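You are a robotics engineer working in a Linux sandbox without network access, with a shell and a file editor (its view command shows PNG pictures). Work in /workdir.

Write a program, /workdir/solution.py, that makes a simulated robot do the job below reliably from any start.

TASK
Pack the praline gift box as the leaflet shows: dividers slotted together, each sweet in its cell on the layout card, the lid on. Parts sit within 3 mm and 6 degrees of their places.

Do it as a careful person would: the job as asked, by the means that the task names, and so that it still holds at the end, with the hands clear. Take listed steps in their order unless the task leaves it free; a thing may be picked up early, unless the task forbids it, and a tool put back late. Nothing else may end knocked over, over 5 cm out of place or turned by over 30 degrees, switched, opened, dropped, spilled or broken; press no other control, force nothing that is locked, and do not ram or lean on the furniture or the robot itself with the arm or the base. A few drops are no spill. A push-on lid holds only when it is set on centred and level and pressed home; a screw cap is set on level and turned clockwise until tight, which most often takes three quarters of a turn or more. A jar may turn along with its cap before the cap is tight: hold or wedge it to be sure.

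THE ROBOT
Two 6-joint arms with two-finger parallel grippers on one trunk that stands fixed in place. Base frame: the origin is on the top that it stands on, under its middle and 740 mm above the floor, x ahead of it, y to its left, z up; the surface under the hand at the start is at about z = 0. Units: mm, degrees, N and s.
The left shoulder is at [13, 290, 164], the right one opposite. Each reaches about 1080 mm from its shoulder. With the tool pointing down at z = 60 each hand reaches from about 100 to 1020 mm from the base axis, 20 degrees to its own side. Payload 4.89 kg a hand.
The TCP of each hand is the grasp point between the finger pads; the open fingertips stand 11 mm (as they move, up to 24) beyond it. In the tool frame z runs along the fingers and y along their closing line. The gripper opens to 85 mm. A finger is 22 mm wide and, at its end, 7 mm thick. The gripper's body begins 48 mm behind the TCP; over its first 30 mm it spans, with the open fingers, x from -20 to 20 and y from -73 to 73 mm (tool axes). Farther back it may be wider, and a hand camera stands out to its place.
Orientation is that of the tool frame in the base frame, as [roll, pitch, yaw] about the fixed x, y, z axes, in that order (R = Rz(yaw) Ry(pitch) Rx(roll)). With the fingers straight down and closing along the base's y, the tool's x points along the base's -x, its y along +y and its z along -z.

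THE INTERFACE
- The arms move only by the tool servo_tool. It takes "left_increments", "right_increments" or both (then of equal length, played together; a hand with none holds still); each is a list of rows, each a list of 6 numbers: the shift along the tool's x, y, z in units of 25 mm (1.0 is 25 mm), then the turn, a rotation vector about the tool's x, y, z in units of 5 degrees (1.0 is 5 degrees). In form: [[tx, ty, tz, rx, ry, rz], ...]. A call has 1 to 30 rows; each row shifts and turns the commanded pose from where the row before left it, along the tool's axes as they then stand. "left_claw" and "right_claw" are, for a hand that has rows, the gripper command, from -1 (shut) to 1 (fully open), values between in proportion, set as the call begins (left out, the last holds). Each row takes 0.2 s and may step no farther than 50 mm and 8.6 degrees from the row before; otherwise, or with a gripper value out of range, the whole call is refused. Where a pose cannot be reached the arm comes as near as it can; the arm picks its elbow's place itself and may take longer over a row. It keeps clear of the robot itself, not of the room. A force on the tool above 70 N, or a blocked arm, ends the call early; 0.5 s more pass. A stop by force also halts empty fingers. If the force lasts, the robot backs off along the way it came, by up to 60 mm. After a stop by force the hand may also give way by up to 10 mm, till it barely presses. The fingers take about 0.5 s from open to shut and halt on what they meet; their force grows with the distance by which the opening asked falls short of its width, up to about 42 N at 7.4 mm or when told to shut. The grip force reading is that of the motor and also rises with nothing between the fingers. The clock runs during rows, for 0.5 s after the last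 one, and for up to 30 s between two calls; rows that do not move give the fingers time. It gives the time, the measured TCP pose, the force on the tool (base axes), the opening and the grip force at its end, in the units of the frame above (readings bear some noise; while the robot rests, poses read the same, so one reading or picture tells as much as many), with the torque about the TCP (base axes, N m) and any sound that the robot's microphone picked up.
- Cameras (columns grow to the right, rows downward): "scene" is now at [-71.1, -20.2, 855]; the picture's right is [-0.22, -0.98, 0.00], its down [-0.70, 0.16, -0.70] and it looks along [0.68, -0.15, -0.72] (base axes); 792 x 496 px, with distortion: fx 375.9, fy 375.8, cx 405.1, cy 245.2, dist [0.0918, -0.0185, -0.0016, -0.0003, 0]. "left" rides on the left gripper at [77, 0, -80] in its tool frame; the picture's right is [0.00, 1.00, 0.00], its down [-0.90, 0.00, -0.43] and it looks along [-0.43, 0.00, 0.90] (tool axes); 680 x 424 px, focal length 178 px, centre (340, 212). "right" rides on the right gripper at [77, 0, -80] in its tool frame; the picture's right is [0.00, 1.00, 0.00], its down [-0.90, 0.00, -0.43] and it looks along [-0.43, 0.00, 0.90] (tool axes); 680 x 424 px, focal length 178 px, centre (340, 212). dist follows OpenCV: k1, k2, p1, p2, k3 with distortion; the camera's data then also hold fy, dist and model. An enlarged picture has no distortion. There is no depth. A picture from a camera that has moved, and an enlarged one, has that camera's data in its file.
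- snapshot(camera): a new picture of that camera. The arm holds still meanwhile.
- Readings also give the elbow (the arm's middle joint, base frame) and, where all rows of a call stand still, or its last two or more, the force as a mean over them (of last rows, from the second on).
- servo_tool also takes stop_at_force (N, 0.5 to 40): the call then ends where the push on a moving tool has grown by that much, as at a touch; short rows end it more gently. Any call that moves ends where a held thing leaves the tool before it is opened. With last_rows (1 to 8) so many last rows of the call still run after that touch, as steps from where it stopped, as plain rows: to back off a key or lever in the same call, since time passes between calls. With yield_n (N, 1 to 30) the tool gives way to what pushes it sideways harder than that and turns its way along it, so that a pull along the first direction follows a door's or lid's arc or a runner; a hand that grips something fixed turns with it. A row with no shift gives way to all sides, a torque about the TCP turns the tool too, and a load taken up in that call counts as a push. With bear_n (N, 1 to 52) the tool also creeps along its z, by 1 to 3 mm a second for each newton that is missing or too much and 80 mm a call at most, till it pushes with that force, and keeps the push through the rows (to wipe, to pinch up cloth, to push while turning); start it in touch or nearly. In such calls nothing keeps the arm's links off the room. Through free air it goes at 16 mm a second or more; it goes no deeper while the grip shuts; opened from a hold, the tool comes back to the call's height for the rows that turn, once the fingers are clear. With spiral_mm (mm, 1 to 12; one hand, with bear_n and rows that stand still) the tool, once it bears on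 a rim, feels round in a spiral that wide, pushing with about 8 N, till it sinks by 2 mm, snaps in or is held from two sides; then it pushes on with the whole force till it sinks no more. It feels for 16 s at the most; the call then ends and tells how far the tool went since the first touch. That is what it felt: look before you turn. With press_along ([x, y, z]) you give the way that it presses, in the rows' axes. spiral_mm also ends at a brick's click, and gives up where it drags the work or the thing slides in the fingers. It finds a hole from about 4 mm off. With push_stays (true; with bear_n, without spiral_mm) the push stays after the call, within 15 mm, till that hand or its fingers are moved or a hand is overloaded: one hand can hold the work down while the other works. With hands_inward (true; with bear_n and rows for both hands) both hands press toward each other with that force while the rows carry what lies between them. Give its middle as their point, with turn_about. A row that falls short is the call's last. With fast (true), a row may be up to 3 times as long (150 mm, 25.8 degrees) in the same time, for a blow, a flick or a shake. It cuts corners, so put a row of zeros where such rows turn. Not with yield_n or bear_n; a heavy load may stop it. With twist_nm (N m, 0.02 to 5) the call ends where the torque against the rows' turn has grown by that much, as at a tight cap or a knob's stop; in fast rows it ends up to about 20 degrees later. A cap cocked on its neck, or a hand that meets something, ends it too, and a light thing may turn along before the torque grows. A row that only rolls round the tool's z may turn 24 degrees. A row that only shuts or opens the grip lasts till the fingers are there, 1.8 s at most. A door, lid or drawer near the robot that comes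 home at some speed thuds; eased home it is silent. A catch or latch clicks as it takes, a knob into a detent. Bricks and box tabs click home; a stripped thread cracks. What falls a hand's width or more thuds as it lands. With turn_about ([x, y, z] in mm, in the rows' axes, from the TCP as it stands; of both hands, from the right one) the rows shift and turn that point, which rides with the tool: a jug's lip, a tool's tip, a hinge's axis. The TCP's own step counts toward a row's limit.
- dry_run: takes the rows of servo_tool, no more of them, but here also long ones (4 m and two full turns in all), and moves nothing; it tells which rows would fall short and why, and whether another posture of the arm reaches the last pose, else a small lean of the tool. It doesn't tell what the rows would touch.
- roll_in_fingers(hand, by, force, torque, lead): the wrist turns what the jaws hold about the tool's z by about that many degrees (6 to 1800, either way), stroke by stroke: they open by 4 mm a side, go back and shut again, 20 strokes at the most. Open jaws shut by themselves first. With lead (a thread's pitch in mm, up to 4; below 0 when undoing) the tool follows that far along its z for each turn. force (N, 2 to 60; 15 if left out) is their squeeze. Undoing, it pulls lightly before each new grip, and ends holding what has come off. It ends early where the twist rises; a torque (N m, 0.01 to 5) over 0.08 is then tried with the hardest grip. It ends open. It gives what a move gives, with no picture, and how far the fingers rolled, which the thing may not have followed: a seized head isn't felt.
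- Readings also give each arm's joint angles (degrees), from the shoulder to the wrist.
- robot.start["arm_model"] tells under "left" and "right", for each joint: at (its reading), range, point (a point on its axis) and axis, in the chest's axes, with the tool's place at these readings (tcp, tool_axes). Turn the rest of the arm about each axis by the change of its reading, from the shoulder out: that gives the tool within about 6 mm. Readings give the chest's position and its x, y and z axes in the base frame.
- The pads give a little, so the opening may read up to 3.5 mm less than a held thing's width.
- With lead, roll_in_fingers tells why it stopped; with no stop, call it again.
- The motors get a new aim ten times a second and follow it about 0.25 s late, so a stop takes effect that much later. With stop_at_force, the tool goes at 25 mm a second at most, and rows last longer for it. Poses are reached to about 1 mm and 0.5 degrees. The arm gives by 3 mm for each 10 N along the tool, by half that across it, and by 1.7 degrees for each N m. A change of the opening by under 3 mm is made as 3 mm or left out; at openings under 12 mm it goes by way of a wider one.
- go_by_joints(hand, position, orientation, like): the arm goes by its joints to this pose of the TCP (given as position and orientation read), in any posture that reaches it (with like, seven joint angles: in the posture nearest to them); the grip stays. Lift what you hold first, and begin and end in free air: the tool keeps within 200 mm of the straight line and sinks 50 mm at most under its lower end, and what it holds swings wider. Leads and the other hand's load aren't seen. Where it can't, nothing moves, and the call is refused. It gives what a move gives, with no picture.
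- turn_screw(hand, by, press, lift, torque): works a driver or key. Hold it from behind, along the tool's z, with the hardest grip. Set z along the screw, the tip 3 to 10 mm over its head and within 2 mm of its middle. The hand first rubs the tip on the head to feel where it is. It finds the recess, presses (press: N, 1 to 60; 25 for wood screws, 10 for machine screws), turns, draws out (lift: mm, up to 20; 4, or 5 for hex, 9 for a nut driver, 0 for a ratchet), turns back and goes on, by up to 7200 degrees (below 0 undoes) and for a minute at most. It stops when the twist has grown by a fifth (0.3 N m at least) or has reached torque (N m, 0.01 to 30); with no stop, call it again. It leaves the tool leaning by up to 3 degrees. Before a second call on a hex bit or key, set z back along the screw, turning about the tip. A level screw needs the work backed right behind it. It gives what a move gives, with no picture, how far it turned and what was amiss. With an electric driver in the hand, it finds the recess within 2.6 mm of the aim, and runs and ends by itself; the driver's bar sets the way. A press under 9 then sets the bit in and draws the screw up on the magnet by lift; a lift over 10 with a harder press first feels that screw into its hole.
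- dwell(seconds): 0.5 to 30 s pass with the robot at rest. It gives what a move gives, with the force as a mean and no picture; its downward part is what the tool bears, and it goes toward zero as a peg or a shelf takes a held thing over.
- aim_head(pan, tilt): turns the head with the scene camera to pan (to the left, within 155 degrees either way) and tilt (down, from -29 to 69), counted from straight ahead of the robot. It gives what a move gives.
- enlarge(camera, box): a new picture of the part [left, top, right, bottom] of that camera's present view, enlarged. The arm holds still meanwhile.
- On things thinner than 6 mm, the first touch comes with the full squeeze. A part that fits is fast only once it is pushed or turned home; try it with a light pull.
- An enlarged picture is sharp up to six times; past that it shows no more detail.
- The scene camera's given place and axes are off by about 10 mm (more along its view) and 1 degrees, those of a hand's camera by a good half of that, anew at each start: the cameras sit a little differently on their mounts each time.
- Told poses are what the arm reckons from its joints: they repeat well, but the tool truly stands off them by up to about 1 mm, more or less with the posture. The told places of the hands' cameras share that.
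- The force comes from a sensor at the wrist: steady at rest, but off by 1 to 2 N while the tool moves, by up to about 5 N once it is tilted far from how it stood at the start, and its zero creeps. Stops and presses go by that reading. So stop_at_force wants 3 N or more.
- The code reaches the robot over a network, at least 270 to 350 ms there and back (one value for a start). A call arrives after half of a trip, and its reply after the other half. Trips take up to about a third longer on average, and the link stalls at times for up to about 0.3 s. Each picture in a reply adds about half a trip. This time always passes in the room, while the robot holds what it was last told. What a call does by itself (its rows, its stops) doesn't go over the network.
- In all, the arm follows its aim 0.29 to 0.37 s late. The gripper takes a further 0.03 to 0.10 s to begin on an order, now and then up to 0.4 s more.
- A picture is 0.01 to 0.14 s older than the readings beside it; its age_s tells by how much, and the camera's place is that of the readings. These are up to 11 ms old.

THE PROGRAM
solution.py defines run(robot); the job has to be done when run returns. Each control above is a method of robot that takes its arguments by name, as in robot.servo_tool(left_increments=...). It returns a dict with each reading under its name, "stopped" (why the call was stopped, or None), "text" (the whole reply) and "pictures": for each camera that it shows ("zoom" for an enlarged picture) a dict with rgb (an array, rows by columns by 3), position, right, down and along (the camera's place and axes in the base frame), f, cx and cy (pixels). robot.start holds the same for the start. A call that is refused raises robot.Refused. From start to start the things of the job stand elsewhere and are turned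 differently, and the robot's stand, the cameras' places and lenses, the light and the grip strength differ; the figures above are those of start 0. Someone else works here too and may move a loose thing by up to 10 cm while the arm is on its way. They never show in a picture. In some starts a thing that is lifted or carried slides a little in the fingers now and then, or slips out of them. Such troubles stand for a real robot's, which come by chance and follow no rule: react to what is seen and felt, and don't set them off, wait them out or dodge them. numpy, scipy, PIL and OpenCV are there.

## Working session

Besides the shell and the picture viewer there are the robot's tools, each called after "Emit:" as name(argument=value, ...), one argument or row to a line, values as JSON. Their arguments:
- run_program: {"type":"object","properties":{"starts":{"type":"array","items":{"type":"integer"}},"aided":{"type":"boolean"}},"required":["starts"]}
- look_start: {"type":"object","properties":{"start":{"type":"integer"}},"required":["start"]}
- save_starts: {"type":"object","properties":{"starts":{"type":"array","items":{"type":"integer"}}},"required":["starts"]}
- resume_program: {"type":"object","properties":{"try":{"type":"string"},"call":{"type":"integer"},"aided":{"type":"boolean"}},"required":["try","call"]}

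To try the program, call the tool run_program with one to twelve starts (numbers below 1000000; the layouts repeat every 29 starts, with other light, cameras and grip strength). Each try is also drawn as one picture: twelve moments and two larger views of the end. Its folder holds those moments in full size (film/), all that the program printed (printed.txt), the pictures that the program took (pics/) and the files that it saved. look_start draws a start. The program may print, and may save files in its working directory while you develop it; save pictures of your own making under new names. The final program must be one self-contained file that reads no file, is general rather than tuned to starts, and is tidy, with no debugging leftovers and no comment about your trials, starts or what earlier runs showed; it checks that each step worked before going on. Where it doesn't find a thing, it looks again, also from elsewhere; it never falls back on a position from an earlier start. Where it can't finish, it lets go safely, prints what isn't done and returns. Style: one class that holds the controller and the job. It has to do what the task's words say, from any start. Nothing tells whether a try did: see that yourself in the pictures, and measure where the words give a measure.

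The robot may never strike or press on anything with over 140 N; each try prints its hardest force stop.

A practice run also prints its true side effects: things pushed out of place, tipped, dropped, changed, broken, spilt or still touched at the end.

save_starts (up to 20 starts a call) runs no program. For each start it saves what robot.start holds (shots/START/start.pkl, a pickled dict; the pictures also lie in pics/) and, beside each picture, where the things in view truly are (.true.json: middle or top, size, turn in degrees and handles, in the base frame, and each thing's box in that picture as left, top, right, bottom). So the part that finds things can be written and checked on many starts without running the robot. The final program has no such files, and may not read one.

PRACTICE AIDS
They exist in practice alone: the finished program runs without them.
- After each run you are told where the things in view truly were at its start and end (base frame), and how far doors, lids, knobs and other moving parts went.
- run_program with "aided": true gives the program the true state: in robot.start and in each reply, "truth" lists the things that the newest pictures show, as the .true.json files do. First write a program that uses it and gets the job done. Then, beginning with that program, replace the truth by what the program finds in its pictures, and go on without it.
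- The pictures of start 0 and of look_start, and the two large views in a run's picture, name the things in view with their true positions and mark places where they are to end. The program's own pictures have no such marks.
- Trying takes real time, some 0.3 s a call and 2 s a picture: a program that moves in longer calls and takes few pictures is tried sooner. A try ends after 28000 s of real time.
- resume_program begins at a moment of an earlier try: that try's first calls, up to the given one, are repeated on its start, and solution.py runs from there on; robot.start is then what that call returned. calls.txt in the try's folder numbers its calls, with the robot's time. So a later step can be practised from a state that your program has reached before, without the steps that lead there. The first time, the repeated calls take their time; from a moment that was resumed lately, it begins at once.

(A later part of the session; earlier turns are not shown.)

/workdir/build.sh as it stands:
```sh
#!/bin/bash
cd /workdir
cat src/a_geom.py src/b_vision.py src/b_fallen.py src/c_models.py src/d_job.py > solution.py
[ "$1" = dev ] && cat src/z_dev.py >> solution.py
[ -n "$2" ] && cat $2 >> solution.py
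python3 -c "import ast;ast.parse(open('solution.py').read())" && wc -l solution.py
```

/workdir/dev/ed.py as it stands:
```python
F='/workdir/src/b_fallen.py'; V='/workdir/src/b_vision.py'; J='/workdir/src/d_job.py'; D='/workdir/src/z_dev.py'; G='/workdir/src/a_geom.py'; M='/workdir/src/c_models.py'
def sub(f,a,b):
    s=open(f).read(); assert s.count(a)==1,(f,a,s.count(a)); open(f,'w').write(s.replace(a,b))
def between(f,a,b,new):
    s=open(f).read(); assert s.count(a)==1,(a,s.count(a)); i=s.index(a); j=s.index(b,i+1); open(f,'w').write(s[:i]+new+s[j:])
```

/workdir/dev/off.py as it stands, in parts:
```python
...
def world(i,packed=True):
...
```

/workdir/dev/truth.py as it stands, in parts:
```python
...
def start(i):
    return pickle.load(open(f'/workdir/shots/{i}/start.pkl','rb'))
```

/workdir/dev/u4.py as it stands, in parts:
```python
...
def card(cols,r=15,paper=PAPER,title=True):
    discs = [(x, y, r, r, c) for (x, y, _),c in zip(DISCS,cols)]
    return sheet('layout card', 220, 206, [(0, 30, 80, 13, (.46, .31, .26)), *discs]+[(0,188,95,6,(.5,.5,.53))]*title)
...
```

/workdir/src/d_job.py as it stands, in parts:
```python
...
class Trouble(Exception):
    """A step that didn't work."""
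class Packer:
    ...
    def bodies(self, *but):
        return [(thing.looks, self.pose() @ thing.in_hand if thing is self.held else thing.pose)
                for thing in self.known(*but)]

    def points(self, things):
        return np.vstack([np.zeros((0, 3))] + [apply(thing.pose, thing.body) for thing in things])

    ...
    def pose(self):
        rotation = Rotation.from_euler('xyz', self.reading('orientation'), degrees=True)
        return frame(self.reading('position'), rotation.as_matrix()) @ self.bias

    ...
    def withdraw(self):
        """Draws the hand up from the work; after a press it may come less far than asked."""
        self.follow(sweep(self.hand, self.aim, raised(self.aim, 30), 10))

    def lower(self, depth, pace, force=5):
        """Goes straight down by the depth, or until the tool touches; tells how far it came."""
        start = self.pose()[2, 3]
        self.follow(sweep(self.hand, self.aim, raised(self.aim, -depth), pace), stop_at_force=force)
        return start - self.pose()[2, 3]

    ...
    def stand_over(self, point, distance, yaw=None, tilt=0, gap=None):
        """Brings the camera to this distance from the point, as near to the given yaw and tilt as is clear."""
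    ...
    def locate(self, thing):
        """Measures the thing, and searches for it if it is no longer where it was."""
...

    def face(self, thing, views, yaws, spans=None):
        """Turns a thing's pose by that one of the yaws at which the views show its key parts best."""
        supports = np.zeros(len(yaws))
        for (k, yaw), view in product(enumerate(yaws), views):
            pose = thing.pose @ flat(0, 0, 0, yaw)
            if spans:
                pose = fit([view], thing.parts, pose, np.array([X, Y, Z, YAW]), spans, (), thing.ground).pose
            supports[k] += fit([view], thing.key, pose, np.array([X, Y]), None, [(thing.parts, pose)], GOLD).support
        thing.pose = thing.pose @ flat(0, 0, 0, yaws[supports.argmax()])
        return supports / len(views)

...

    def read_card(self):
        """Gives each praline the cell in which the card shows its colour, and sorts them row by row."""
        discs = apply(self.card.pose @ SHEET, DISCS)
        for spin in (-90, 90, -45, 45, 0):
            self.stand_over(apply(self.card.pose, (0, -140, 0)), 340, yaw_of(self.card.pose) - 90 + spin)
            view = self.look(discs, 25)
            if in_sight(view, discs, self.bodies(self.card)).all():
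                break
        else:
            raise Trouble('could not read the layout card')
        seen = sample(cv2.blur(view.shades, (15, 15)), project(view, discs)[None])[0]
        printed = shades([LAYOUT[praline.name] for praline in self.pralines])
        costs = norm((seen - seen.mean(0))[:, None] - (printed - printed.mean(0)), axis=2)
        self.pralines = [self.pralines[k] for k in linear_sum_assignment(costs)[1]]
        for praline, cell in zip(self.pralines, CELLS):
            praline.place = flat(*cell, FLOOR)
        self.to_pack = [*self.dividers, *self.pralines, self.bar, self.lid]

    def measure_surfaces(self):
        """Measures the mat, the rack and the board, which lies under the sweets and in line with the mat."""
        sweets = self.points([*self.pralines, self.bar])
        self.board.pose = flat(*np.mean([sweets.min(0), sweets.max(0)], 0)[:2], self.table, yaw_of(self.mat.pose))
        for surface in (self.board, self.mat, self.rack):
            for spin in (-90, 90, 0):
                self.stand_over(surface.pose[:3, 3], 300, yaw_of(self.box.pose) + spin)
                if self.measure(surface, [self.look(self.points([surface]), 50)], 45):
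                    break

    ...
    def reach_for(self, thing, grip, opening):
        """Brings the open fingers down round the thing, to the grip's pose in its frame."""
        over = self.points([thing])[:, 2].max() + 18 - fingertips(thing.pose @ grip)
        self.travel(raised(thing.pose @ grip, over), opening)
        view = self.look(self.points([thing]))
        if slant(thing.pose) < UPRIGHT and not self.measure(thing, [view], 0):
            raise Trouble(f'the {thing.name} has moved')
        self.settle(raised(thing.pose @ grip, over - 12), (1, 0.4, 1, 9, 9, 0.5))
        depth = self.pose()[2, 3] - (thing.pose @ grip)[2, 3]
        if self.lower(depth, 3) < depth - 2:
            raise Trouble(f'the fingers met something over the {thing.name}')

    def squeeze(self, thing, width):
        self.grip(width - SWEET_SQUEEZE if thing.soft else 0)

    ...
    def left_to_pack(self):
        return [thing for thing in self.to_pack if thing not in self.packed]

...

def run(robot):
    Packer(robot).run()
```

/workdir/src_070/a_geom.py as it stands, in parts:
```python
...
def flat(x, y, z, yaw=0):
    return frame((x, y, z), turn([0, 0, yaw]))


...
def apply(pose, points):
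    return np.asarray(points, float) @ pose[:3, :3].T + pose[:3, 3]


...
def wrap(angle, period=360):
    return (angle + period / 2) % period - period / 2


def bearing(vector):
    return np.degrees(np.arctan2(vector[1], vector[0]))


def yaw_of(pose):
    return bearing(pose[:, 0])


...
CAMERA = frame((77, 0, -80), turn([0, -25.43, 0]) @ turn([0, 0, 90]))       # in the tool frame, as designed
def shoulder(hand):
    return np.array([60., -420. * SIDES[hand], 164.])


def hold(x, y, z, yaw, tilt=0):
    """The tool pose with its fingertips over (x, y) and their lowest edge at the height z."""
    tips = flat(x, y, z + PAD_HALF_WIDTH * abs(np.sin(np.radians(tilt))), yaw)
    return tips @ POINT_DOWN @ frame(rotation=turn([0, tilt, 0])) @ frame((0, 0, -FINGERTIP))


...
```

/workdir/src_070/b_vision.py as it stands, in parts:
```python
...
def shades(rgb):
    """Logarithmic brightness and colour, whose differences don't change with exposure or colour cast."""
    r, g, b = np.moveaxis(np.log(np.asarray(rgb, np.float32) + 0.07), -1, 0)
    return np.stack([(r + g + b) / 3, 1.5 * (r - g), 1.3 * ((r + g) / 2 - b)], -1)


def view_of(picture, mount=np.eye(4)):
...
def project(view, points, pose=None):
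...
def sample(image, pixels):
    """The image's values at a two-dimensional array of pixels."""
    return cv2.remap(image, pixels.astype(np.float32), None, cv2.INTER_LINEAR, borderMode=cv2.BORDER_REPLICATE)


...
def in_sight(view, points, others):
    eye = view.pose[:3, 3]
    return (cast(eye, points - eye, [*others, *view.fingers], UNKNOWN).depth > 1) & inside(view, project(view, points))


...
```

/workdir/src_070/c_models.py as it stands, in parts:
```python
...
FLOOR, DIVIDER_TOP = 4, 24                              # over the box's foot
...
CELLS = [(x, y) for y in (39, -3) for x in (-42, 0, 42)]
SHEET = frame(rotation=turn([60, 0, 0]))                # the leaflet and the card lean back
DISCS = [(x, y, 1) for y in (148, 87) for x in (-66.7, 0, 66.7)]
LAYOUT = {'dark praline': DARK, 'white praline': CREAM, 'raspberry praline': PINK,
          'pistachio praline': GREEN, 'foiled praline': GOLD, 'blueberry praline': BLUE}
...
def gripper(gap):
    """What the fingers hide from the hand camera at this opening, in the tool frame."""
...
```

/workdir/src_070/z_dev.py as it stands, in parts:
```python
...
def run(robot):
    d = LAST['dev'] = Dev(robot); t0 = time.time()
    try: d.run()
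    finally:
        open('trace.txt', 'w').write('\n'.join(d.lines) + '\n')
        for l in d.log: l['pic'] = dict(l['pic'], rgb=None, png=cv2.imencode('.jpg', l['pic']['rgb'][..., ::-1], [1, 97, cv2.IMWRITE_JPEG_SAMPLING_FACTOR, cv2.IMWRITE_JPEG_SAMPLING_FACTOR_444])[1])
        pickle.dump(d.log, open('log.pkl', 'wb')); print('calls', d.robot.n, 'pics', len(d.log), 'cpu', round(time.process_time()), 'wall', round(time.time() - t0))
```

View /workdir/dev/a.png

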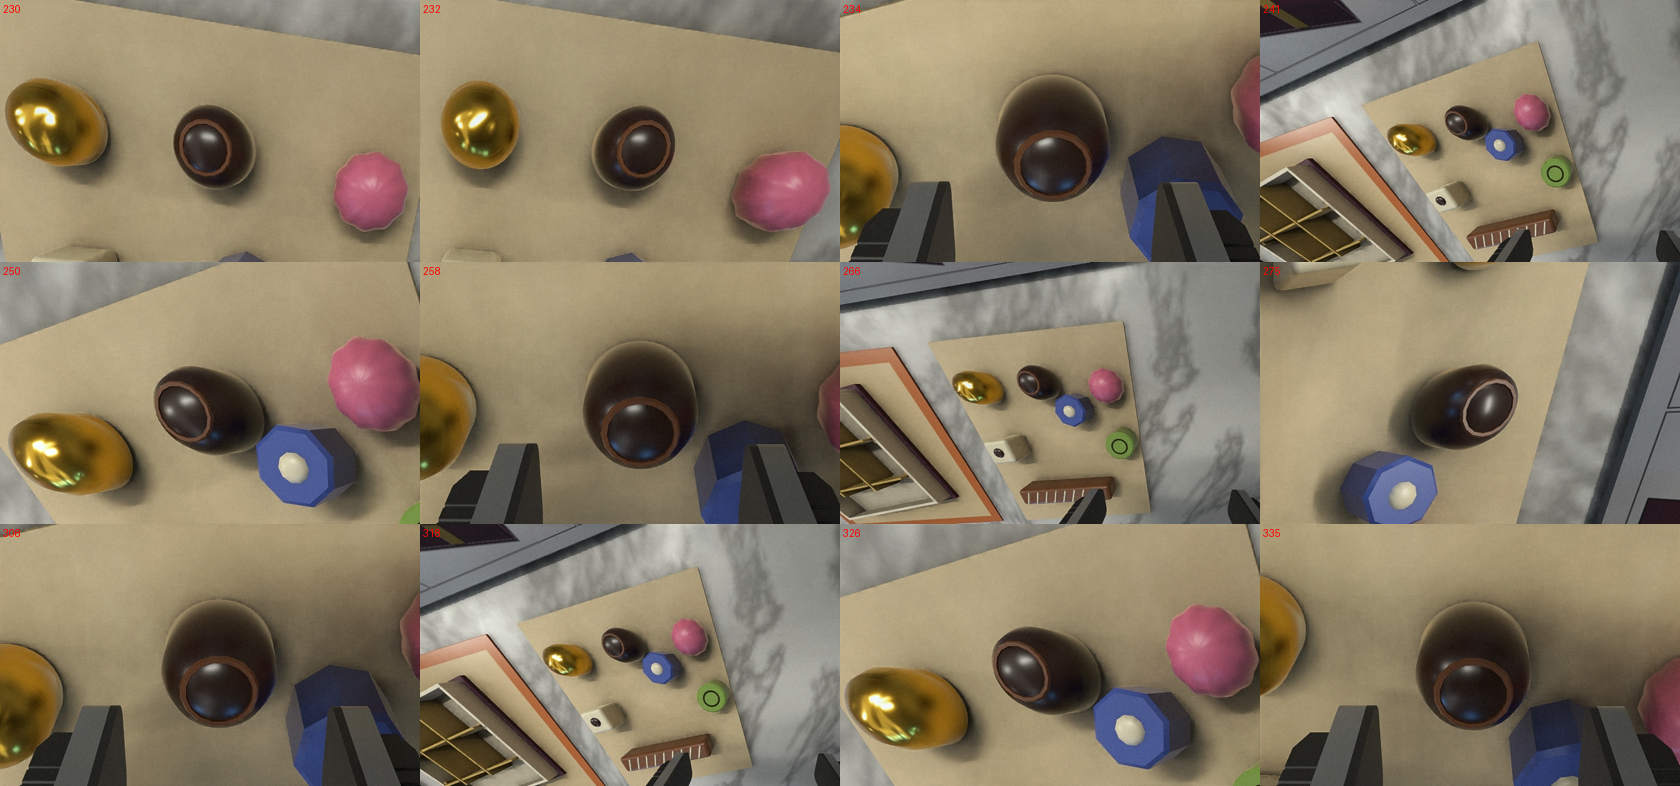

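```bash
cd /workdir/dev; cat > e1.py <<'E'
from ed import *
between(J,"    def read_card(self):","    def measure_surfaces",'''    def views_of_card(self):
        """The view in which the card was found, and then one after another from in front of it."""
        yield self.card.seen_in
        for (aside, distance), spin in product(((0, 400), (-130, 400), (130, 400), (0, 300)), (-90, 90)):
            try:
                self.stand_over(apply(self.card.pose, (aside, -140, 0)), distance, yaw_of(self.card.pose) - 90 + spin)
            except Trouble:
                continue
            yield self.look(self.points([self.card]))

    def read_card(self):
        """Gives each praline the cell in which the card shows its colour, and sorts them row by row."""
        spots = apply(self.card.pose @ SHEET, np.array(DISCS)[:, None] + list(product((-6, 0, 6), (-6, 0, 6), (0,))))
        printed = shades([LAYOUT[praline.name] for praline in self.pralines])
        seen = np.full(printed.shape, 9.)       # like no colour, until a view shows the disc
        for view in self.views_of_card():
            shown = [in_sight(view, disc, self.bodies(self.card)).all() for disc in spots]
            seen[shown] = np.median(sample(view.shades, project(view, spots)), axis=1)[shown]
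            costs = norm((seen - seen.mean(0))[:, None] - (printed - printed.mean(0)), axis=2)
            discs, order = linear_sum_assignment(costs)
            if costs[discs, order].max() < 0.45:
                break
        else:
            raise Trouble('could not read the layout card')
        self.pralines = [self.pralines[k] for k in order]
        for praline, cell in zip(self.pralines, CELLS):
            praline.place = flat(*cell, FLOOR)
        self.to_pack = [*self.dividers, *self.pralines, self.bar, self.lid]

''')
sub(J,'''        if self.lower(depth, 3) < depth - 2:
            raise Trouble(f'the fingers met something over the {thing.name}')
''','''        if self.lower(depth, 3) < depth - 2:
            self.withdraw()
            self.locate_neighbours(thing)
            raise Trouble(f'the fingers met something over the {thing.name}')
''')
sub(J,'''    def face(self, thing''','''    def locate_neighbours(self, thing):
        """Measures the loose things that lay near enough to this one to have been moved up against it."""
        for other in self.left_to_pack():
            if other is not thing and norm((other.pose - thing.pose)[:2, 3]) < 120 + other.radius:
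                self.locate(other)

    def face(self, thing''')
E
python3 e1.py; cat off.py; cat > z5.py <<'E'
exec(open('off.py').read().split("if __name__")[0])
for i in range(29):
    p=world(i); out=[]
    def follow(poses,gap=None,**k): p.aim=poses[-1]
    p.follow=follow; p.pose=lambda: p.aim; whole=view_of(start(i)['pictures'][p.hand])
    def look(*a):
        whole.pose=p.aim@CAMERA; whole.fingers=[(gripper(85),p.aim)]; return whole
    p.look=look; p.card.seen_in=None; p.aim=hold(*p.box.pose[:2,3],330,bearing(p.box.pose[:3,3]-shoulder(p.hand))+180)
    spots = apply(p.card.pose @ SHEET, np.array(DISCS)[:, None] + list(product((-6, 0, 6), (-6, 0, 6), (0,))))
    for v in p.views_of_card():
        if v: out.append(''.join(str(int(in_sight(v, d, p.bodies(p.card)).all())) for d in spots))
    print(i,*out,flush=True)
E
timeout 550 python3 z5.py
```

```text
from core import *
exec(open('/workdir/src/d_job.py').read())
STAND={i:'A' for i in (0,1,2,4,7,8,11,12,13,15,21,23)}; STAND.update({i:'B' for i in (3,5,10,24,26)}); CS=(6,9,14,16,17,18,19,20,22,25,27,28); STAND.update({i:'C' for i in CS})
def world(i,packed=True):
    p=Packer(Bag(start=start(i))); T=truth(i); p.hand='right' if STAND[i]=='A' else 'left'
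    g=lambda n:[t for t in T if t['name']==n]
    for th in (p.box,p.lid,p.leaflet,p.card,p.bar,*p.pralines): th.pose=(lambda c: tp(c[0]) if c else flat(800,-150,0,135))(g(ALIAS.get(th.name,th.name)))
    D=g('long divider')+g('short divider')
    for th,t in zip(p.dividers,D): th.pose=tp(t)
    p.rack.pose=flat(*np.mean([t['centre'][:2] for t in D],0),0,D[0]['yaw'])
    for th,c in zip(p.pralines,CELLS): th.place=flat(*c,FLOOR)
    if packed:
        for th in p.to_pack[:-1]: th.pose=p.box.pose@th.place
    idle='left' if p.hand=='right' else 'right'; p.idle_arm=upper_arm(idle,hold(420,-560*SIDES[idle],400,180))
    return p
def restore(run,k,L=None):
    """Packer as at picture #k of a run."""
    L=L or load(run); l=L[k-1]; i=int(run.split('start')[1])%29
    p=Packer(Bag(start=start(i))); p.hand=l['hand']; p.mount=l['mount']; p.table=l['table']; pool=[p.mat,p.box,p.rack,p.leaflet,p.card,*p.to_pack,p.board]
    for n,P in l['poses']:
        th=[t for t in pool if t.name==n and t.pose is None][0]; th.pose=P
    for th,c in zip([[q for q in p.pralines if q.name==n][0] for n in LAYOUT],CELLS): th.place=flat(*c,FLOOR)
    idle='left' if p.hand=='right' else 'right'; p.idle_arm=upper_arm(idle,hold(420,-560*SIDES[idle],400,180))
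    v=lv(l); p.aim=v.tool; p.pose=lambda: p.aim; p.state={p.hand+'_finger_gap':l['gap']}
    p.cur=[t for t in p.to_pack if t.name==l['cur']]; p.cur=p.cur[0] if p.cur else None
    if l['held'] is not None: p.held=p.cur; p.held.in_hand=l['held']
    return p,v,L
0 111111 111111 111111 100110 001011 111111 111111 111111
1 111111 111111 111111 100110 001011 111111 111111 111111
2 111111 111111 111111 100110 001011 111111 111111 111111
3 111111 111111 111111 100110 001011 111111 111111 111111
4 111111 111111 111111 100110 001011 111111 111111 111111
5 111111 111111 111111 100110 001011 111111 111111 111111
6 111111 111111 111111 110110 001011 111111 111111 001111
7 111111 111111 111111 100110 001011 111111 111111 111111
8 111111 111111 111111 100110 001011 111111 111111 111111
9 111111 111111 111111 110110 001011 111111 111111 011011
10 111111 111111 111111 100110 001011 111111 111111 111111
11 111111 111111 111111 100110 001011 111111 111111 111111
12 111111 111111 111111 110110 001011 111111 111111 111111
13 111111 111111 111111 100110 001011 111111 111111 111111
14 111111 111111 111111 111110 001011 111111 011111 110110
15 111111 111111 111111 100110 001011 111111 111111 111111
16 111111 011111 111111 100100 001011 001111 011111 110110
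17 111111 111111 111111 100100 001011 011011 011111 111111
18 111111 111111 111111 111110 001011 111111 011111 110110
19 111111 111111 111111 110110 001011 111111 111111 111111
20 111111 111111 110110 100100 111111 001111 111111 010111
21 111111 111111 111111 100110 001011 111111 111111 111111
22 111111 111111 111111 110110 001011 111111 111111 001111
23 111111 111111 111111 100110 001011 111111 111111 111111
24 111111 111111 111111 100110 001011 111111 111111 111111
25 011111 111111 111111 110110 000001 111111 011011 000000
26 111111 111111 111111 100110 001011 111111 111111 111111
27 111111 111111 110110 111110 011011 110111 011111 001011
28 011111 111111 111111 110110 001011 111111 011011 001111
```

```bash
cd /workdir/dev; cat > e1.py <<'E'
from ed import *
sub(D,"def run(robot):\n","""def verdict(T):
    L = [(0, 18, 0, 180), (0, -24, 0, 180)]; S = [(-21, 13.5, 90, 360), (21, 13.5, 90, 360)]
    P = {'long divider': L, 'short divider': S, 'dark praline': [(-42, 39)], 'white praline': [(0, 39, 0, 90)], 'raspberry praline': [(42, 39)], 'pistachio praline': [(-42, -3)],
         'foiled praline': [(0, -3)], 'blueberry praline': [(42, -3, 0, 45)], 'marzipan bar': [(0, -43.6, 0, 180)], 'ribboned lid': [(0, 0, 0, 180)]}
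    b = T['gift box'][0]; B = inv(flat(*b['centre'][:2], 0, b['yaw'])); out = []
    for name, o in P.items():
        for t in T.get(name, []):
            u = apply(B, np.array(t['centre'], float))[:2]; q = min(o, key=lambda q: norm(u - q[:2]))
            out.append((norm(u - q[:2]), abs(wrap(t['yaw'] - b['yaw'] - q[2], q[3])) if len(q) > 2 else 0, name))
    w, r = max(out), max(out, key=lambda o: o[1]); print('VERDICT', len(out), 'worst %.1f mm (%s), %.0f deg (%s)' % (w[0], w[2], r[1], r[2]))


def run(robot):
""")
sub(D,"        open('trace.txt', 'w')","        if 'gift box' in d.truth: verdict(d.truth)\n        open('trace.txt', 'w')")
E
python3 e1.py; cd ..; ./build.sh dev
```

```text
2063 solution.py
```

Emit:
run_program(
  starts=[212,222,223,224,225,226,227,228,229,230,231,232],
  aided=true,
)

```text
start 212: the program ran to its end; ended at 805 s after 361 calls; force stops 0; side effects: none; picture: runs/072_start212/film.png
truly, at the start (base frame, mm): gift box middle [743.0, 387.0, 11.0], turned 142.0 degrees; long divider middle [879.0, 221.0, 15.0], turned 135.0 degrees; short divider middle [941.0, 283.0, 15.0], turned 135.0 degrees; long divider middle [848.0, 190.0, 15.0], turned 135.0 degrees; short divider middle [910.0, 252.0, 15.0], turned 135.0 degrees; dark praline middle [533.0, 512.0, 16.0], turned 132.0 degrees; white praline middle [611.0, 514.0, 15.0], turned 137.0 degrees; raspberry praline middle [497.0, 559.0, 16.0], turned 132.0 degrees; pistachio praline middle [530.0, 599.0, 15.0], turned 138.0 degrees; foiled praline middle [572.0, 473.0, 16.0], turned 143.0 degrees; blueberry praline middle [561.0, 557.0, 15.0], turned 134.0 degrees; marzipan bar middle [616.0, 585.0, 15.0], turned 135.0 degrees; ribboned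 lid middle [1086.0, 149.0, 26.0], turned 118.0 degrees; praline leaflet middle [460.0, 351.0, 133.0], turned 137.0 degrees; layout card middle [795.0, -9.0, 89.0], turned 155.0 degrees
truly, at the end (base frame, mm): gift box middle [743.0, 387.0, 11.0], turned 142.0 degrees; long divider middle [732.0, 372.0, 16.0], turned 142.0 degrees; short divider middle [752.0, 363.0, 16.0], turned -127.0 degrees; long divider middle [758.0, 406.0, 16.0], turned 142.0 degrees; short divider middle [718.0, 389.0, 16.0], turned -128.0 degrees; dark praline middle [752.0, 331.0, 19.0], turned 129.0 degrees; white praline middle [719.0, 356.0, 18.0], turned 143.0 degrees; raspberry praline middle [686.0, 382.0, 19.0], turned 129.0 degrees; pistachio praline middle [778.0, 364.0, 18.0], turned 136.0 degrees; foiled praline middle [745.0, 389.0, 19.0], turned 146.0 degrees; blueberry praline middle [711.0, 416.0, 18.0], turned 145.0 degrees; marzipan bar middle [771.0, 422.0, 18.0], turned 143.0 degrees; ribboned lid middle [744.0, 387.0, 32.0], turned 142.0 degrees; praline leaflet middle [460.0, 351.0, 133.0], turned 137.0 degrees; layout card middle [795.0, -9.0, 89.0], turned 155.0 degrees; stamp body middle [530.0, -601.0, 37.0], turned -45.0 degrees
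The box is packed and its lid is on.
VERDICT 12 worst 1.3 mm (marzipan bar), 3 deg (blueberry praline)
calls 361 pics 136 cpu 193 wall 1765

start 222: the program did not end by itself; ended at 648 s after 282 calls; force stops 0; side effects: pb pistachio is still touched; picture: runs/072_start222/film.png
truly, at the start (base frame, mm): gift box middle [741.0, 401.0, 11.0], turned 135.0 degrees; long divider middle [879.0, 221.0, 15.0], turned 135.0 degrees; short divider middle [941.0, 283.0, 15.0], turned 135.0 degrees; long divider middle [848.0, 190.0, 15.0], turned 135.0 degrees; short divider middle [910.0, 252.0, 15.0], turned 135.0 degrees; dark praline middle [555.0, 523.0, 16.0], turned 140.0 degrees; white praline middle [606.0, 501.0, 15.0], turned 130.0 degrees; raspberry praline middle [507.0, 538.0, 16.0], turned 137.0 degrees; pistachio praline middle [523.0, 584.0, 15.0], turned 135.0 degrees; foiled praline middle [576.0, 470.0, 16.0], turned 129.0 degrees; blueberry praline middle [582.0, 561.0, 15.0], turned 129.0 degrees; marzipan bar middle [622.0, 584.0, 15.0], turned 139.0 degrees; ribboned lid middle [1043.0, 105.0, 26.0], turned 111.0 degrees; praline leaflet middle [442.0, 361.0, 133.0], turned 132.0 degrees; layout card middle [657.0, 91.0, 89.0], turned 134.0 degrees
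truly, at the end (base frame, mm): gift box middle [741.0, 401.0, 11.0], turned 135.0 degrees; long divider middle [729.0, 389.0, 16.0], turned 135.0 degrees; short divider middle [747.0, 377.0, 16.0], turned -135.0 degrees; long divider middle [759.0, 418.0, 16.0], turned 135.0 degrees; short divider middle [717.0, 407.0, 16.0], turned -135.0 degrees; dark praline middle [743.0, 344.0, 19.0], turned 142.0 degrees; white praline middle [714.0, 373.0, 18.0], turned 135.0 degrees; raspberry praline middle [683.0, 403.0, 19.0], turned 136.0 degrees; pistachio praline middle [773.0, 373.0, 46.0], turned 132.0 degrees; foiled praline middle [576.0, 470.0, 16.0], turned 129.0 degrees; blueberry praline middle [582.0, 561.0, 15.0], turned 129.0 degrees; marzipan bar middle [622.0, 584.0, 15.0], turned 139.0 degrees; ribboned lid middle [1043.0, 105.0, 26.0], turned 111.0 degrees; layout card middle [657.0, 91.0, 89.0], turned 134.0 degrees; praline leaflet middle [442.0, 361.0, 133.0], turned 132.0 degrees; stamp body middle [530.0, -601.0, 37.0], turned -45.0 degrees
Trying again: the pistachio praline has moved.

start 223: the program ran to its end; ended at 968 s after 390 calls; force stops 0; side effects: none; picture: runs/072_start223/film.png
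truly, at the start (base frame, mm): gift box middle [752.0, 375.0, 11.0], turned 142.0 degrees; long divider middle [879.0, 221.0, 15.0], turned 135.0 degrees; short divider middle [941.0, 283.0, 15.0], turned 135.0 degrees; long divider middle [848.0, 190.0, 15.0], turned 135.0 degrees; short divider middle [910.0, 252.0, 15.0], turned 135.0 degrees; dark praline middle [533.0, 500.0, 16.0], turned 138.0 degrees; white praline middle [628.0, 521.0, 15.0], turned 138.0 degrees; raspberry praline middle [510.0, 552.0, 16.0], turned 122.0 degrees; pistachio praline middle [542.0, 591.0, 15.0], turned 135.0 degrees; foiled praline middle [576.0, 460.0, 16.0], turned 129.0 degrees; blueberry praline middle [575.0, 531.0, 15.0], turned 127.0 degrees; marzipan bar middle [631.0, 583.0, 15.0], turned 142.0 degrees; ribboned lid middle [1074.0, 209.0, 26.0], turned 146.0 degrees; praline leaflet middle [436.0, 357.0, 133.0], turned 128.0 degrees; layout card middle [802.0, -34.0, 89.0], turned 105.0 degrees
truly, at the end (base frame, mm): gift box middle [753.0, 375.0, 11.0], turned 142.0 degrees; long divider middle [742.0, 361.0, 16.0], turned 142.0 degrees; short divider middle [761.0, 352.0, 16.0], turned -128.0 degrees; long divider middle [768.0, 394.0, 16.0], turned 142.0 degrees; short divider middle [728.0, 378.0, 16.0], turned -128.0 degrees; dark praline middle [761.0, 318.0, 19.0], turned 137.0 degrees; white praline middle [730.0, 345.0, 18.0], turned 142.0 degrees; raspberry praline middle [696.0, 372.0, 19.0], turned 123.0 degrees; pistachio praline middle [788.0, 351.0, 18.0], turned 131.0 degrees; foiled praline middle [755.0, 378.0, 19.0], turned 129.0 degrees; blueberry praline middle [721.0, 404.0, 18.0], turned 145.0 degrees; marzipan bar middle [780.0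, 409.0, 18.0], turned 142.0 degrees; ribboned lid middle [753.0, 376.0, 32.0], turned 142.0 degrees; layout card middle [802.0, -34.0, 89.0], turned 105.0 degrees; praline leaflet middle [436.0, 357.0, 133.0], turned 128.0 degrees; stamp body middle [530.0, -601.0, 37.0], turned -45.0 degrees
The box is packed and its lid is on.
VERDICT 12 worst 1.9 mm (raspberry praline), 3 deg (blueberry praline)
calls 390 pics 142 cpu 198 wall 1883

start 224: the program did not end by itself; ended at 335 s after 132 calls; force stops 0; side effects: none; picture: runs/072_start224/film.png
truly, at the start (base frame, mm): gift box middle [748.0, -205.0, 11.0], turned 84.0 degrees; long divider middle [728.0, -415.0, 15.0], turned 90.0 degrees; short divider middle [816.0, -415.0, 15.0], turned 90.0 degrees; long divider middle [684.0, -415.0, 15.0], turned 90.0 degrees; short divider middle [772.0, -415.0, 15.0], turned 90.0 degrees; dark praline middle [693.0, 26.0, 16.0], turned 82.0 degrees; white praline middle [737.0, -23.0, 15.0], turned 96.0 degrees; raspberry praline middle [685.0, 87.0, 16.0], turned 90.0 degrees; pistachio praline middle [738.0, 86.0, 15.0], turned 105.0 degrees; foiled praline middle [679.0, -32.0, 16.0], turned 89.0 degrees; blueberry praline middle [738.0, 31.0, 15.0], turned 92.0 degrees; marzipan bar middle [806.0, 34.0, 15.0], turned 79.0 degrees; ribboned lid middle [755.0, -639.0, 26.0], turned 105.0 degrees; layout card middle [566.0, -472.0, 89.0], turned 83.0 degrees; praline leaflet middle [519.0, -71.0, 133.0], turned 89.0 degrees
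truly, at the end (base frame, mm): gift box middle [748.0, -205.0, 11.0], turned 84.0 degrees; long divider middle [728.0, -292.0, 28.0], turned 86.0 degrees; short divider middle [816.0, -415.0, 15.0], turned 90.0 degrees; long divider middle [684.0, -415.0, 15.0], turned 90.0 degrees; short divider middle [772.0, -415.0, 15.0], turned 90.0 degrees; dark praline middle [693.0, 26.0, 16.0], turned 82.0 degrees; white praline middle [737.0, -23.0, 15.0], turned 96.0 degrees; raspberry praline middle [685.0, 87.0, 16.0], turned 90.0 degrees; pistachio praline middle [738.0, 86.0, 15.0], turned 105.0 degrees; foiled praline middle [679.0, -32.0, 16.0], turned 89.0 degrees; blueberry praline middle [738.0, 31.0, 15.0], turned 92.0 degrees; marzipan bar middle [806.0, 34.0, 15.0], turned 79.0 degrees; ribboned lid middle [755.0, -639.0, 26.0], turned 105.0 degrees; praline leaflet middle [519.0, -71.0, 133.0], turned 89.0 degrees; layout card middle [566.0, -472.0, 89.0], turned 83.0 degrees
Trying again: stopped in row 9 (right hand): the held thing left the tool; the commanded pose is now the measured one.

start 225: the program ran to its end; ended at 955 s after 413 calls; force stops 0; side effects: none; picture: runs/072_start225/film.png
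truly, at the start (base frame, mm): gift box middle [743.0, 389.0, 11.0], turned 144.0 degrees; long divider middle [879.0, 221.0, 15.0], turned 135.0 degrees; short divider middle [941.0, 283.0, 15.0], turned 135.0 degrees; long divider middle [848.0, 190.0, 15.0], turned 135.0 degrees; short divider middle [910.0, 252.0, 15.0], turned 135.0 degrees; dark praline middle [547.0, 518.0, 16.0], turned 145.0 degrees; white praline middle [618.0, 529.0, 15.0], turned 128.0 degrees; raspberry praline middle [509.0, 547.0, 16.0], turned 130.0 degrees; pistachio praline middle [537.0, 580.0, 15.0], turned 132.0 degrees; foiled praline middle [579.0, 476.0, 16.0], turned 132.0 degrees; blueberry praline middle [580.0, 551.0, 15.0], turned 135.0 degrees; marzipan bar middle [618.0, 605.0, 15.0], turned 128.0 degrees; ribboned lid middle [1037.0, 122.0, 26.0], turned 119.0 degrees; praline leaflet middle [440.0, 376.0, 133.0], turned 134.0 degrees
truly, at the end (base frame, mm): gift box middle [743.0, 390.0, 11.0], turned 144.0 degrees; long divider middle [733.0, 376.0, 16.0], turned 144.0 degrees; short divider middle [753.0, 367.0, 16.0], turned -126.0 degrees; long divider middle [758.0, 410.0, 16.0], turned 144.0 degrees; short divider middle [719.0, 392.0, 16.0], turned -126.0 degrees; dark praline middle [754.0, 334.0, 19.0], turned 145.0 degrees; white praline middle [721.0, 358.0, 18.0], turned 144.0 degrees; raspberry praline middle [686.0, 383.0, 19.0], turned 129.0 degrees; pistachio praline middle [778.0, 368.0, 18.0], turned 134.0 degrees; foiled praline middle [744.0, 393.0, 19.0], turned 130.0 degrees; blueberry praline middle [711.0, 417.0, 18.0], turned 147.0 degrees; marzipan bar middle [770.0, 425.0, 18.0], turned 144.0 degrees; ribboned lid middle [744.0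, 390.0, 32.0], turned 144.0 degrees; layout card middle [814.0, 33.0, 89.0], turned 150.0 degrees; praline leaflet middle [440.0, 376.0, 133.0], turned 134.0 degrees; stamp body middle [530.0, -601.0, 37.0], turned -45.0 degrees
Trying again: the short divider did not go all the way down.
The box is packed and its lid is on.
VERDICT 12 worst 1.4 mm (marzipan bar), 3 deg (blueberry praline)
calls 413 pics 146 cpu 180 wall 1945

start 226: the program ran to its end; ended at 713 s after 341 calls; force stops 0; side effects: none; picture: runs/072_start226/film.png
truly, at the start (base frame, mm): gift box middle [757.0, -198.0, 11.0], turned 92.0 degrees; long divider middle [728.0, -415.0, 15.0], turned 90.0 degrees; short divider middle [816.0, -415.0, 15.0], turned 90.0 degrees; long divider middle [684.0, -415.0, 15.0], turned 90.0 degrees; short divider middle [772.0, -415.0, 15.0], turned 90.0 degrees; dark praline middle [680.0, 20.0, 16.0], turned 90.0 degrees; white praline middle [741.0, -15.0, 15.0], turned 94.0 degrees; raspberry praline middle [686.0, 77.0, 16.0], turned 94.0 degrees; pistachio praline middle [747.0, 96.0, 15.0], turned 87.0 degrees; foiled praline middle [683.0, -36.0, 16.0], turned 82.0 degrees; blueberry praline middle [741.0, 47.0, 15.0], turned 87.0 degrees; marzipan bar middle [797.0, 31.0, 15.0], turned 85.0 degrees; ribboned lid middle [731.0, -564.0, 26.0], turned 93.0 degrees; layout card middle [512.0, -459.0, 89.0], turned 124.0 degrees; praline leaflet middle [525.0, -64.0, 133.0], turned 92.0 degrees
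truly, at the end (base frame, mm): gift box middle [758.0, -197.0, 11.0], turned 92.0 degrees; long divider middle [740.0, -198.0, 16.0], turned 91.0 degrees; short divider middle [745.0, -219.0, 16.0], turned -178.0 degrees; long divider middle [782.0, -197.0, 16.0], turned 91.0 degrees; short divider middle [744.0, -177.0, 16.0], turned -178.0 degrees; dark praline middle [720.0, -242.0, 19.0], turned 93.0 degrees; white praline middle [719.0, -199.0, 18.0], turned 92.0 degrees; raspberry praline middle [718.0, -157.0, 19.0], turned 93.0 degrees; pistachio praline middle [762.0, -239.0, 18.0], turned 87.0 degrees; foiled praline middle [761.0, -197.0, 19.0], turned 82.0 degrees; blueberry praline middle [760.0, -155.0, 18.0], turned 88.0 degrees; marzipan bar middle [802.0, -197.0, 18.0], turned 91.0 degrees; ribboned lid middle [758.0, -197.0, 32.0], turned 92.0 degrees; praline leaflet middle [525.0, -64.0, 133.0], turned 92.0 degrees; layout card middle [512.0, -459.0, 89.0], turned 124.0 degrees
The box is packed and its lid is on.
VERDICT 12 worst 1.7 mm (dark praline), 4 deg (blueberry praline)
calls 341 pics 130 cpu 155 wall 1664

start 227: the program ran to its end; ended at 730 s after 346 calls; force stops 0; side effects: none; picture: runs/072_start227/film.png
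truly, at the start (base frame, mm): gift box middle [348.0, 95.0, 11.0], turned -88.0 degrees; long divider middle [372.0, 315.0, 15.0], turned -90.0 degrees; short divider middle [284.0, 315.0, 15.0], turned -90.0 degrees; long divider middle [416.0, 315.0, 15.0], turned -90.0 degrees; short divider middle [328.0, 315.0, 15.0], turned -90.0 degrees; dark praline middle [420.0, -130.0, 16.0], turned -88.0 degrees; white praline middle [350.0, -75.0, 15.0], turned -87.0 degrees; raspberry praline middle [417.0, -189.0, 16.0], turned -78.0 degrees; pistachio praline middle [361.0, -180.0, 15.0], turned -66.0 degrees; foiled praline middle [397.0, -66.0, 16.0], turned -84.0 degrees; blueberry praline middle [363.0, -132.0, 15.0], turned -81.0 degrees; marzipan bar middle [290.0, -142.0, 15.0], turned -86.0 degrees; ribboned lid middle [425.0, 533.0, 26.0], turned -83.0 degrees; praline leaflet middle [616.0, -42.0, 133.0], turned -93.0 degrees; layout card middle [560.0, 312.0, 89.0], turned -89.0 degrees
truly, at the end (base frame, mm): gift box middle [350.0, 94.0, 11.0], turned -88.0 degrees; long divider middle [368.0, 95.0, 16.0], turned -88.0 degrees; short divider middle [364.0, 74.0, 16.0], turned 1.0 degrees; long divider middle [326.0, 94.0, 16.0], turned -88.0 degrees; short divider middle [363.0, 116.0, 16.0], turned 1.0 degrees; dark praline middle [387.0, 138.0, 19.0], turned -86.0 degrees; white praline middle [390.0, 95.0, 18.0], turned -88.0 degrees; raspberry praline middle [390.0, 53.0, 19.0], turned -78.0 degrees; pistachio praline middle [346.0, 136.0, 18.0], turned -68.0 degrees; foiled praline middle [346.0, 95.0, 19.0], turned -85.0 degrees; blueberry praline middle [348.0, 52.0, 18.0], turned -92.0 degrees; marzipan bar middle [306.0, 93.0, 18.0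], turned -88.0 degrees; ribboned lid middle [349.0, 94.0, 32.0], turned -88.0 degrees; layout card middle [560.0, 312.0, 89.0], turned -89.0 degrees; praline leaflet middle [616.0, -42.0, 133.0], turned -93.0 degrees
The box is packed and its lid is on.
VERDICT 12 worst 1.5 mm (foiled praline), 4 deg (blueberry praline)
calls 346 pics 128 cpu 155 wall 1697

start 228: the program ran to its end; ended at 1019 s after 437 calls; force stops 0; side effects: none; picture: runs/072_start228/film.png
truly, at the start (base frame, mm): gift box middle [763.0, 387.0, 11.0], turned 138.0 degrees; long divider middle [879.0, 221.0, 15.0], turned 135.0 degrees; short divider middle [941.0, 283.0, 15.0], turned 135.0 degrees; long divider middle [848.0, 190.0, 15.0], turned 135.0 degrees; short divider middle [910.0, 252.0, 15.0], turned 135.0 degrees; dark praline middle [550.0, 522.0, 16.0], turned 125.0 degrees; white praline middle [604.0, 513.0, 15.0], turned 129.0 degrees; raspberry praline middle [494.0, 546.0, 16.0], turned 135.0 degrees; pistachio praline middle [521.0, 590.0, 15.0], turned 144.0 degrees; foiled praline middle [569.0, 468.0, 16.0], turned 132.0 degrees; blueberry praline middle [588.0, 568.0, 15.0], turned 129.0 degrees; marzipan bar middle [624.0, 597.0, 15.0], turned 143.0 degrees; ribboned lid middle [1077.0, 197.0, 26.0], turned 119.0 degrees; praline leaflet middle [419.0, 373.0, 133.0], turned 135.0 degrees; layout card middle [800.0, -17.0, 89.0], turned 169.0 degrees
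truly, at the end (base frame, mm): gift box middle [764.0, 387.0, 11.0], turned 138.0 degrees; long divider middle [752.0, 374.0, 16.0], turned 138.0 degrees; short divider middle [771.0, 363.0, 16.0], turned -131.0 degrees; long divider middle [780.0, 405.0, 16.0], turned 138.0 degrees; short divider middle [739.0, 391.0, 16.0], turned -131.0 degrees; dark praline middle [770.0, 330.0, 19.0], turned 129.0 degrees; white praline middle [738.0, 358.0, 18.0], turned 138.0 degrees; raspberry praline middle [707.0, 386.0, 19.0], turned 134.0 degrees; pistachio praline middle [797.0, 361.0, 18.0], turned 146.0 degrees; foiled praline middle [766.0, 388.0, 19.0], turned 129.0 degrees; blueberry praline middle [735.0, 417.0, 18.0], turned 136.0 degrees; marzipan bar middle [792.0, 419.0, 18.0], turned 138.0 degrees; ribboned lid middle [764.0, 386.0, 32.0], turned 138.0 degrees; layout card middle [800.0, -17.0, 89.0], turned 169.0 degrees; praline leaflet middle [419.0, 373.0, 133.0], turned 135.0 degrees; stamp body middle [530.0, -601.0, 37.0], turned -45.0 degrees
Trying again: stopped in row 3 (left hand): the held thing left the tool; the commanded pose is now the measured one.
Trying again: stopped in row 4 (left hand): the held thing left the tool; the commanded pose is now the measured one.
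Trying again: stopped in row 4 (left hand): the held thing left the tool; the commanded pose is now the measured one.
The box is packed and its lid is on.
VERDICT 12 worst 1.2 mm (marzipan bar), 2 deg (blueberry praline)
calls 437 pics 158 cpu 205 wall 1975

start 229: the program ran to its end; ended at 739 s after 350 calls; force stops 0; side effects: none; picture: runs/072_start229/film.png
truly, at the start (base frame, mm): gift box middle [356.0, 102.0, 11.0], turned -90.0 degrees; long divider middle [372.0, 315.0, 15.0], turned -90.0 degrees; short divider middle [284.0, 315.0, 15.0], turned -90.0 degrees; long divider middle [416.0, 315.0, 15.0], turned -90.0 degrees; short divider middle [328.0, 315.0, 15.0], turned -90.0 degrees; dark praline middle [415.0, -128.0, 16.0], turned -87.0 degrees; white praline middle [338.0, -82.0, 15.0], turned -88.0 degrees; raspberry praline middle [407.0, -179.0, 16.0], turned -99.0 degrees; pistachio praline middle [357.0, -175.0, 15.0], turned -77.0 degrees; foiled praline middle [382.0, -78.0, 16.0], turned -82.0 degrees; blueberry praline middle [356.0, -124.0, 15.0], turned -91.0 degrees; marzipan bar middle [278.0, -125.0, 15.0], turned -90.0 degrees; ribboned lid middle [483.0, 498.0, 26.0], turned -84.0 degrees; praline leaflet middle [621.0, -26.0, 133.0], turned -90.0 degrees; layout card middle [648.0, 371.0, 89.0], turned -93.0 degrees
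truly, at the end (base frame, mm): gift box middle [357.0, 101.0, 11.0], turned -90.0 degrees; long divider middle [375.0, 101.0, 16.0], turned -90.0 degrees; short divider middle [370.0, 80.0, 16.0], turned 0.0 degrees; long divider middle [333.0, 101.0, 16.0], turned -90.0 degrees; short divider middle [370.0, 122.0, 16.0], turned 0.0 degrees; dark praline middle [395.0, 144.0, 19.0], turned -87.0 degrees; white praline middle [395.0, 102.0, 18.0], turned -89.0 degrees; raspberry praline middle [396.0, 59.0, 19.0], turned -96.0 degrees; pistachio praline middle [353.0, 143.0, 18.0], turned -77.0 degrees; foiled praline middle [354.0, 101.0, 19.0], turned -81.0 degrees; blueberry praline middle [355.0, 59.0, 18.0], turned -93.0 degrees; marzipan bar middle [313.0, 100.0, 18.0], turned -90.0 degrees; ribboned lid middle [357.0, 101.0, 32.0], turned -90.0 degrees; praline leaflet middle [621.0, -26.0, 133.0], turned -90.0 degrees; layout card middle [648.0, 371.0, 89.0], turned -93.0 degrees
The box is packed and its lid is on.
VERDICT 12 worst 1.4 mm (white praline), 3 deg (blueberry praline)
calls 350 pics 131 cpu 172 wall 1704

start 230: the program did not end by itself; ended at 450 s after 209 calls; force stops 0; side effects: none; picture: runs/072_start230/film.png
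truly, at the start (base frame, mm): gift box middle [740.0, 373.0, 11.0], turned 132.0 degrees; long divider middle [879.0, 221.0, 15.0], turned 135.0 degrees; short divider middle [941.0, 283.0, 15.0], turned 135.0 degrees; long divider middle [848.0, 190.0, 15.0], turned 135.0 degrees; short divider middle [910.0, 252.0, 15.0], turned 135.0 degrees; dark praline middle [544.0, 507.0, 16.0], turned 138.0 degrees; white praline middle [604.0, 514.0, 15.0], turned 130.0 degrees; raspberry praline middle [504.0, 557.0, 16.0], turned 139.0 degrees; pistachio praline middle [543.0, 589.0, 15.0], turned 106.0 degrees; foiled praline middle [576.0, 467.0, 16.0], turned 140.0 degrees; blueberry praline middle [577.0, 546.0, 15.0], turned 131.0 degrees; marzipan bar middle [619.0, 610.0, 15.0], turned 132.0 degrees; ribboned lid middle [1007.0, 52.0, 26.0], turned 172.0 degrees; praline leaflet middle [469.0, 347.0, 133.0], turned 137.0 degrees; layout card middle [781.0, -34.0, 89.0], turned 125.0 degrees
truly, at the end (base frame, mm): gift box middle [726.0, 421.0, 11.0], turned 138.0 degrees; long divider middle [714.0, 408.0, 16.0], turned 138.0 degrees; short divider middle [733.0, 397.0, 16.0], turned -131.0 degrees; long divider middle [742.0, 439.0, 16.0], turned 138.0 degrees; short divider middle [809.0, 356.0, 5.0], turned -178.0 degrees; dark praline middle [544.0, 507.0, 16.0], turned 138.0 degrees; white praline middle [604.0, 514.0, 15.0], turned 130.0 degrees; raspberry praline middle [504.0, 557.0, 16.0], turned 139.0 degrees; pistachio praline middle [543.0, 589.0, 15.0], turned 106.0 degrees; foiled praline middle [576.0, 467.0, 16.0], turned 140.0 degrees; blueberry praline middle [577.0, 546.0, 15.0], turned 131.0 degrees; marzipan bar middle [619.0,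 610.0, 15.0], turned 132.0 degrees; ribboned lid middle [1007.0, 52.0, 26.0], turned 172.0 degrees; stamp body middle [530.0, -601.0, 37.0], turned -45.0 degrees; praline leaflet middle [469.0, 347.0, 133.0], turned 137.0 degrees
Trying again: stopped in row 10 (left hand): the held thing left the tool; the commanded pose is now the measured one.

start 231: the program ran to its end; ended at 906 s after 407 calls; force stops 0; side effects: none; picture: runs/072_start231/film.png
truly, at the start (base frame, mm): gift box middle [758.0, 382.0, 11.0], turned 135.0 degrees; long divider middle [879.0, 221.0, 15.0], turned 135.0 degrees; short divider middle [941.0, 283.0, 15.0], turned 135.0 degrees; long divider middle [848.0, 190.0, 15.0], turned 135.0 degrees; short divider middle [910.0, 252.0, 15.0], turned 135.0 degrees; dark praline middle [544.0, 502.0, 16.0], turned 132.0 degrees; white praline middle [614.0, 522.0, 15.0], turned 134.0 degrees; raspberry praline middle [499.0, 550.0, 16.0], turned 109.0 degrees; pistachio praline middle [538.0, 590.0, 15.0], turned 140.0 degrees; foiled praline middle [592.0, 480.0, 16.0], turned 128.0 degrees; blueberry praline middle [572.0, 547.0, 15.0], turned 127.0 degrees; marzipan bar middle [621.0, 574.0, 15.0], turned 129.0 degrees; ribboned lid middle [1054.0, 140.0, 26.0], turned 165.0 degrees; praline leaflet middle [455.0, 344.0, 133.0], turned 138.0 degrees; layout card middle [817.0, -2.0, 89.0], turned 159.0 degrees
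truly, at the end (base frame, mm): gift box middle [759.0, 382.0, 11.0], turned 135.0 degrees; long divider middle [746.0, 369.0, 16.0], turned 135.0 degrees; short divider middle [764.0, 358.0, 16.0], turned -135.0 degrees; long divider middle [776.0, 399.0, 16.0], turned 135.0 degrees; short divider middle [734.0, 387.0, 16.0], turned -135.0 degrees; dark praline middle [761.0, 324.0, 19.0], turned 129.0 degrees; white praline middle [732.0, 355.0, 18.0], turned 135.0 degrees; raspberry praline middle [702.0, 384.0, 19.0], turned 111.0 degrees; pistachio praline middle [791.0, 355.0, 18.0], turned 141.0 degrees; foiled praline middle [760.0, 385.0, 19.0], turned 129.0 degrees; blueberry praline middle [731.0, 414.0, 18.0], turned 138.0 degrees; marzipan bar middle [789.0, 413.0, 18.0], turned 135.0 degrees; ribboned lid middle [759.0, 382.0, 32.0], turned 135.0 degrees; layout card middle [817.0, -2.0, 89.0], turned 159.0 degrees; praline leaflet middle [455.0, 344.0, 133.0], turned 138.0 degrees; stamp body middle [530.0, -601.0, 37.0], turned -45.0 degrees
Trying again: the arm fell short.
The box is packed and its lid is on.
VERDICT 12 worst 1.4 mm (foiled praline), 3 deg (blueberry praline)
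calls 407 pics 141 cpu 170 wall 1873

start 232: the program ran to its end; ended at 847 s after 375 calls; force stops 0; side effects: none; picture: runs/072_start232/film.png
truly, at the start (base frame, mm): gift box middle [755.0, -205.0, 11.0], turned 90.0 degrees; long divider middle [728.0, -415.0, 15.0], turned 90.0 degrees; short divider middle [816.0, -415.0, 15.0], turned 90.0 degrees; long divider middle [684.0, -415.0, 15.0], turned 90.0 degrees; short divider middle [772.0, -415.0, 15.0], turned 90.0 degrees; dark praline middle [691.0, 30.0, 16.0], turned 83.0 degrees; white praline middle [753.0, -21.0, 15.0], turned 103.0 degrees; raspberry praline middle [682.0, 82.0, 16.0], turned 94.0 degrees; pistachio praline middle [754.0, 78.0, 15.0], turned 86.0 degrees; foiled praline middle [697.0, -20.0, 16.0], turned 94.0 degrees; blueberry praline middle [737.0, 30.0, 15.0], turned 93.0 degrees; marzipan bar middle [806.0, 41.0, 15.0], turned 91.0 degrees; ribboned lid middle [762.0, -580.0, 26.0], turned 97.0 degrees; praline leaflet middle [513.0, -65.0, 133.0], turned 89.0 degrees; layout card middle [556.0, -572.0, 89.0], turned 67.0 degrees
truly, at the end (base frame, mm): gift box middle [755.0, -206.0, 11.0], turned 90.0 degrees; long divider middle [737.0, -207.0, 16.0], turned 90.0 degrees; short divider middle [742.0, -228.0, 16.0], turned 180.0 degrees; long divider middle [779.0, -207.0, 16.0], turned 90.0 degrees; short divider middle [742.0, -186.0, 16.0], turned -180.0 degrees; dark praline middle [717.0, -249.0, 19.0], turned 87.0 degrees; white praline middle [716.0, -207.0, 18.0], turned 90.0 degrees; raspberry praline middle [717.0, -165.0, 19.0], turned 93.0 degrees; pistachio praline middle [759.0, -248.0, 18.0], turned 87.0 degrees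; foiled praline middle [758.0, -207.0, 19.0], turned 93.0 degrees; blueberry praline middle [758.0, -165.0, 18.0], turned 87.0 degrees; marzipan bar middle [799.0, -206.0, 18.0], turned 90.0 degrees; ribboned lid middle [756.0, -206.0, 32.0], turned 90.0 degrees; praline leaflet middle [513.0, -65.0, 133.0], turned 89.0 degrees; layout card middle [556.0, -572.0, 89.0], turned 67.0 degrees
The box is packed and its lid is on.
VERDICT 12 worst 1.4 mm (raspberry praline), 3 deg (blueberry praline)
calls 375 pics 134 cpu 162 wall 1826
```

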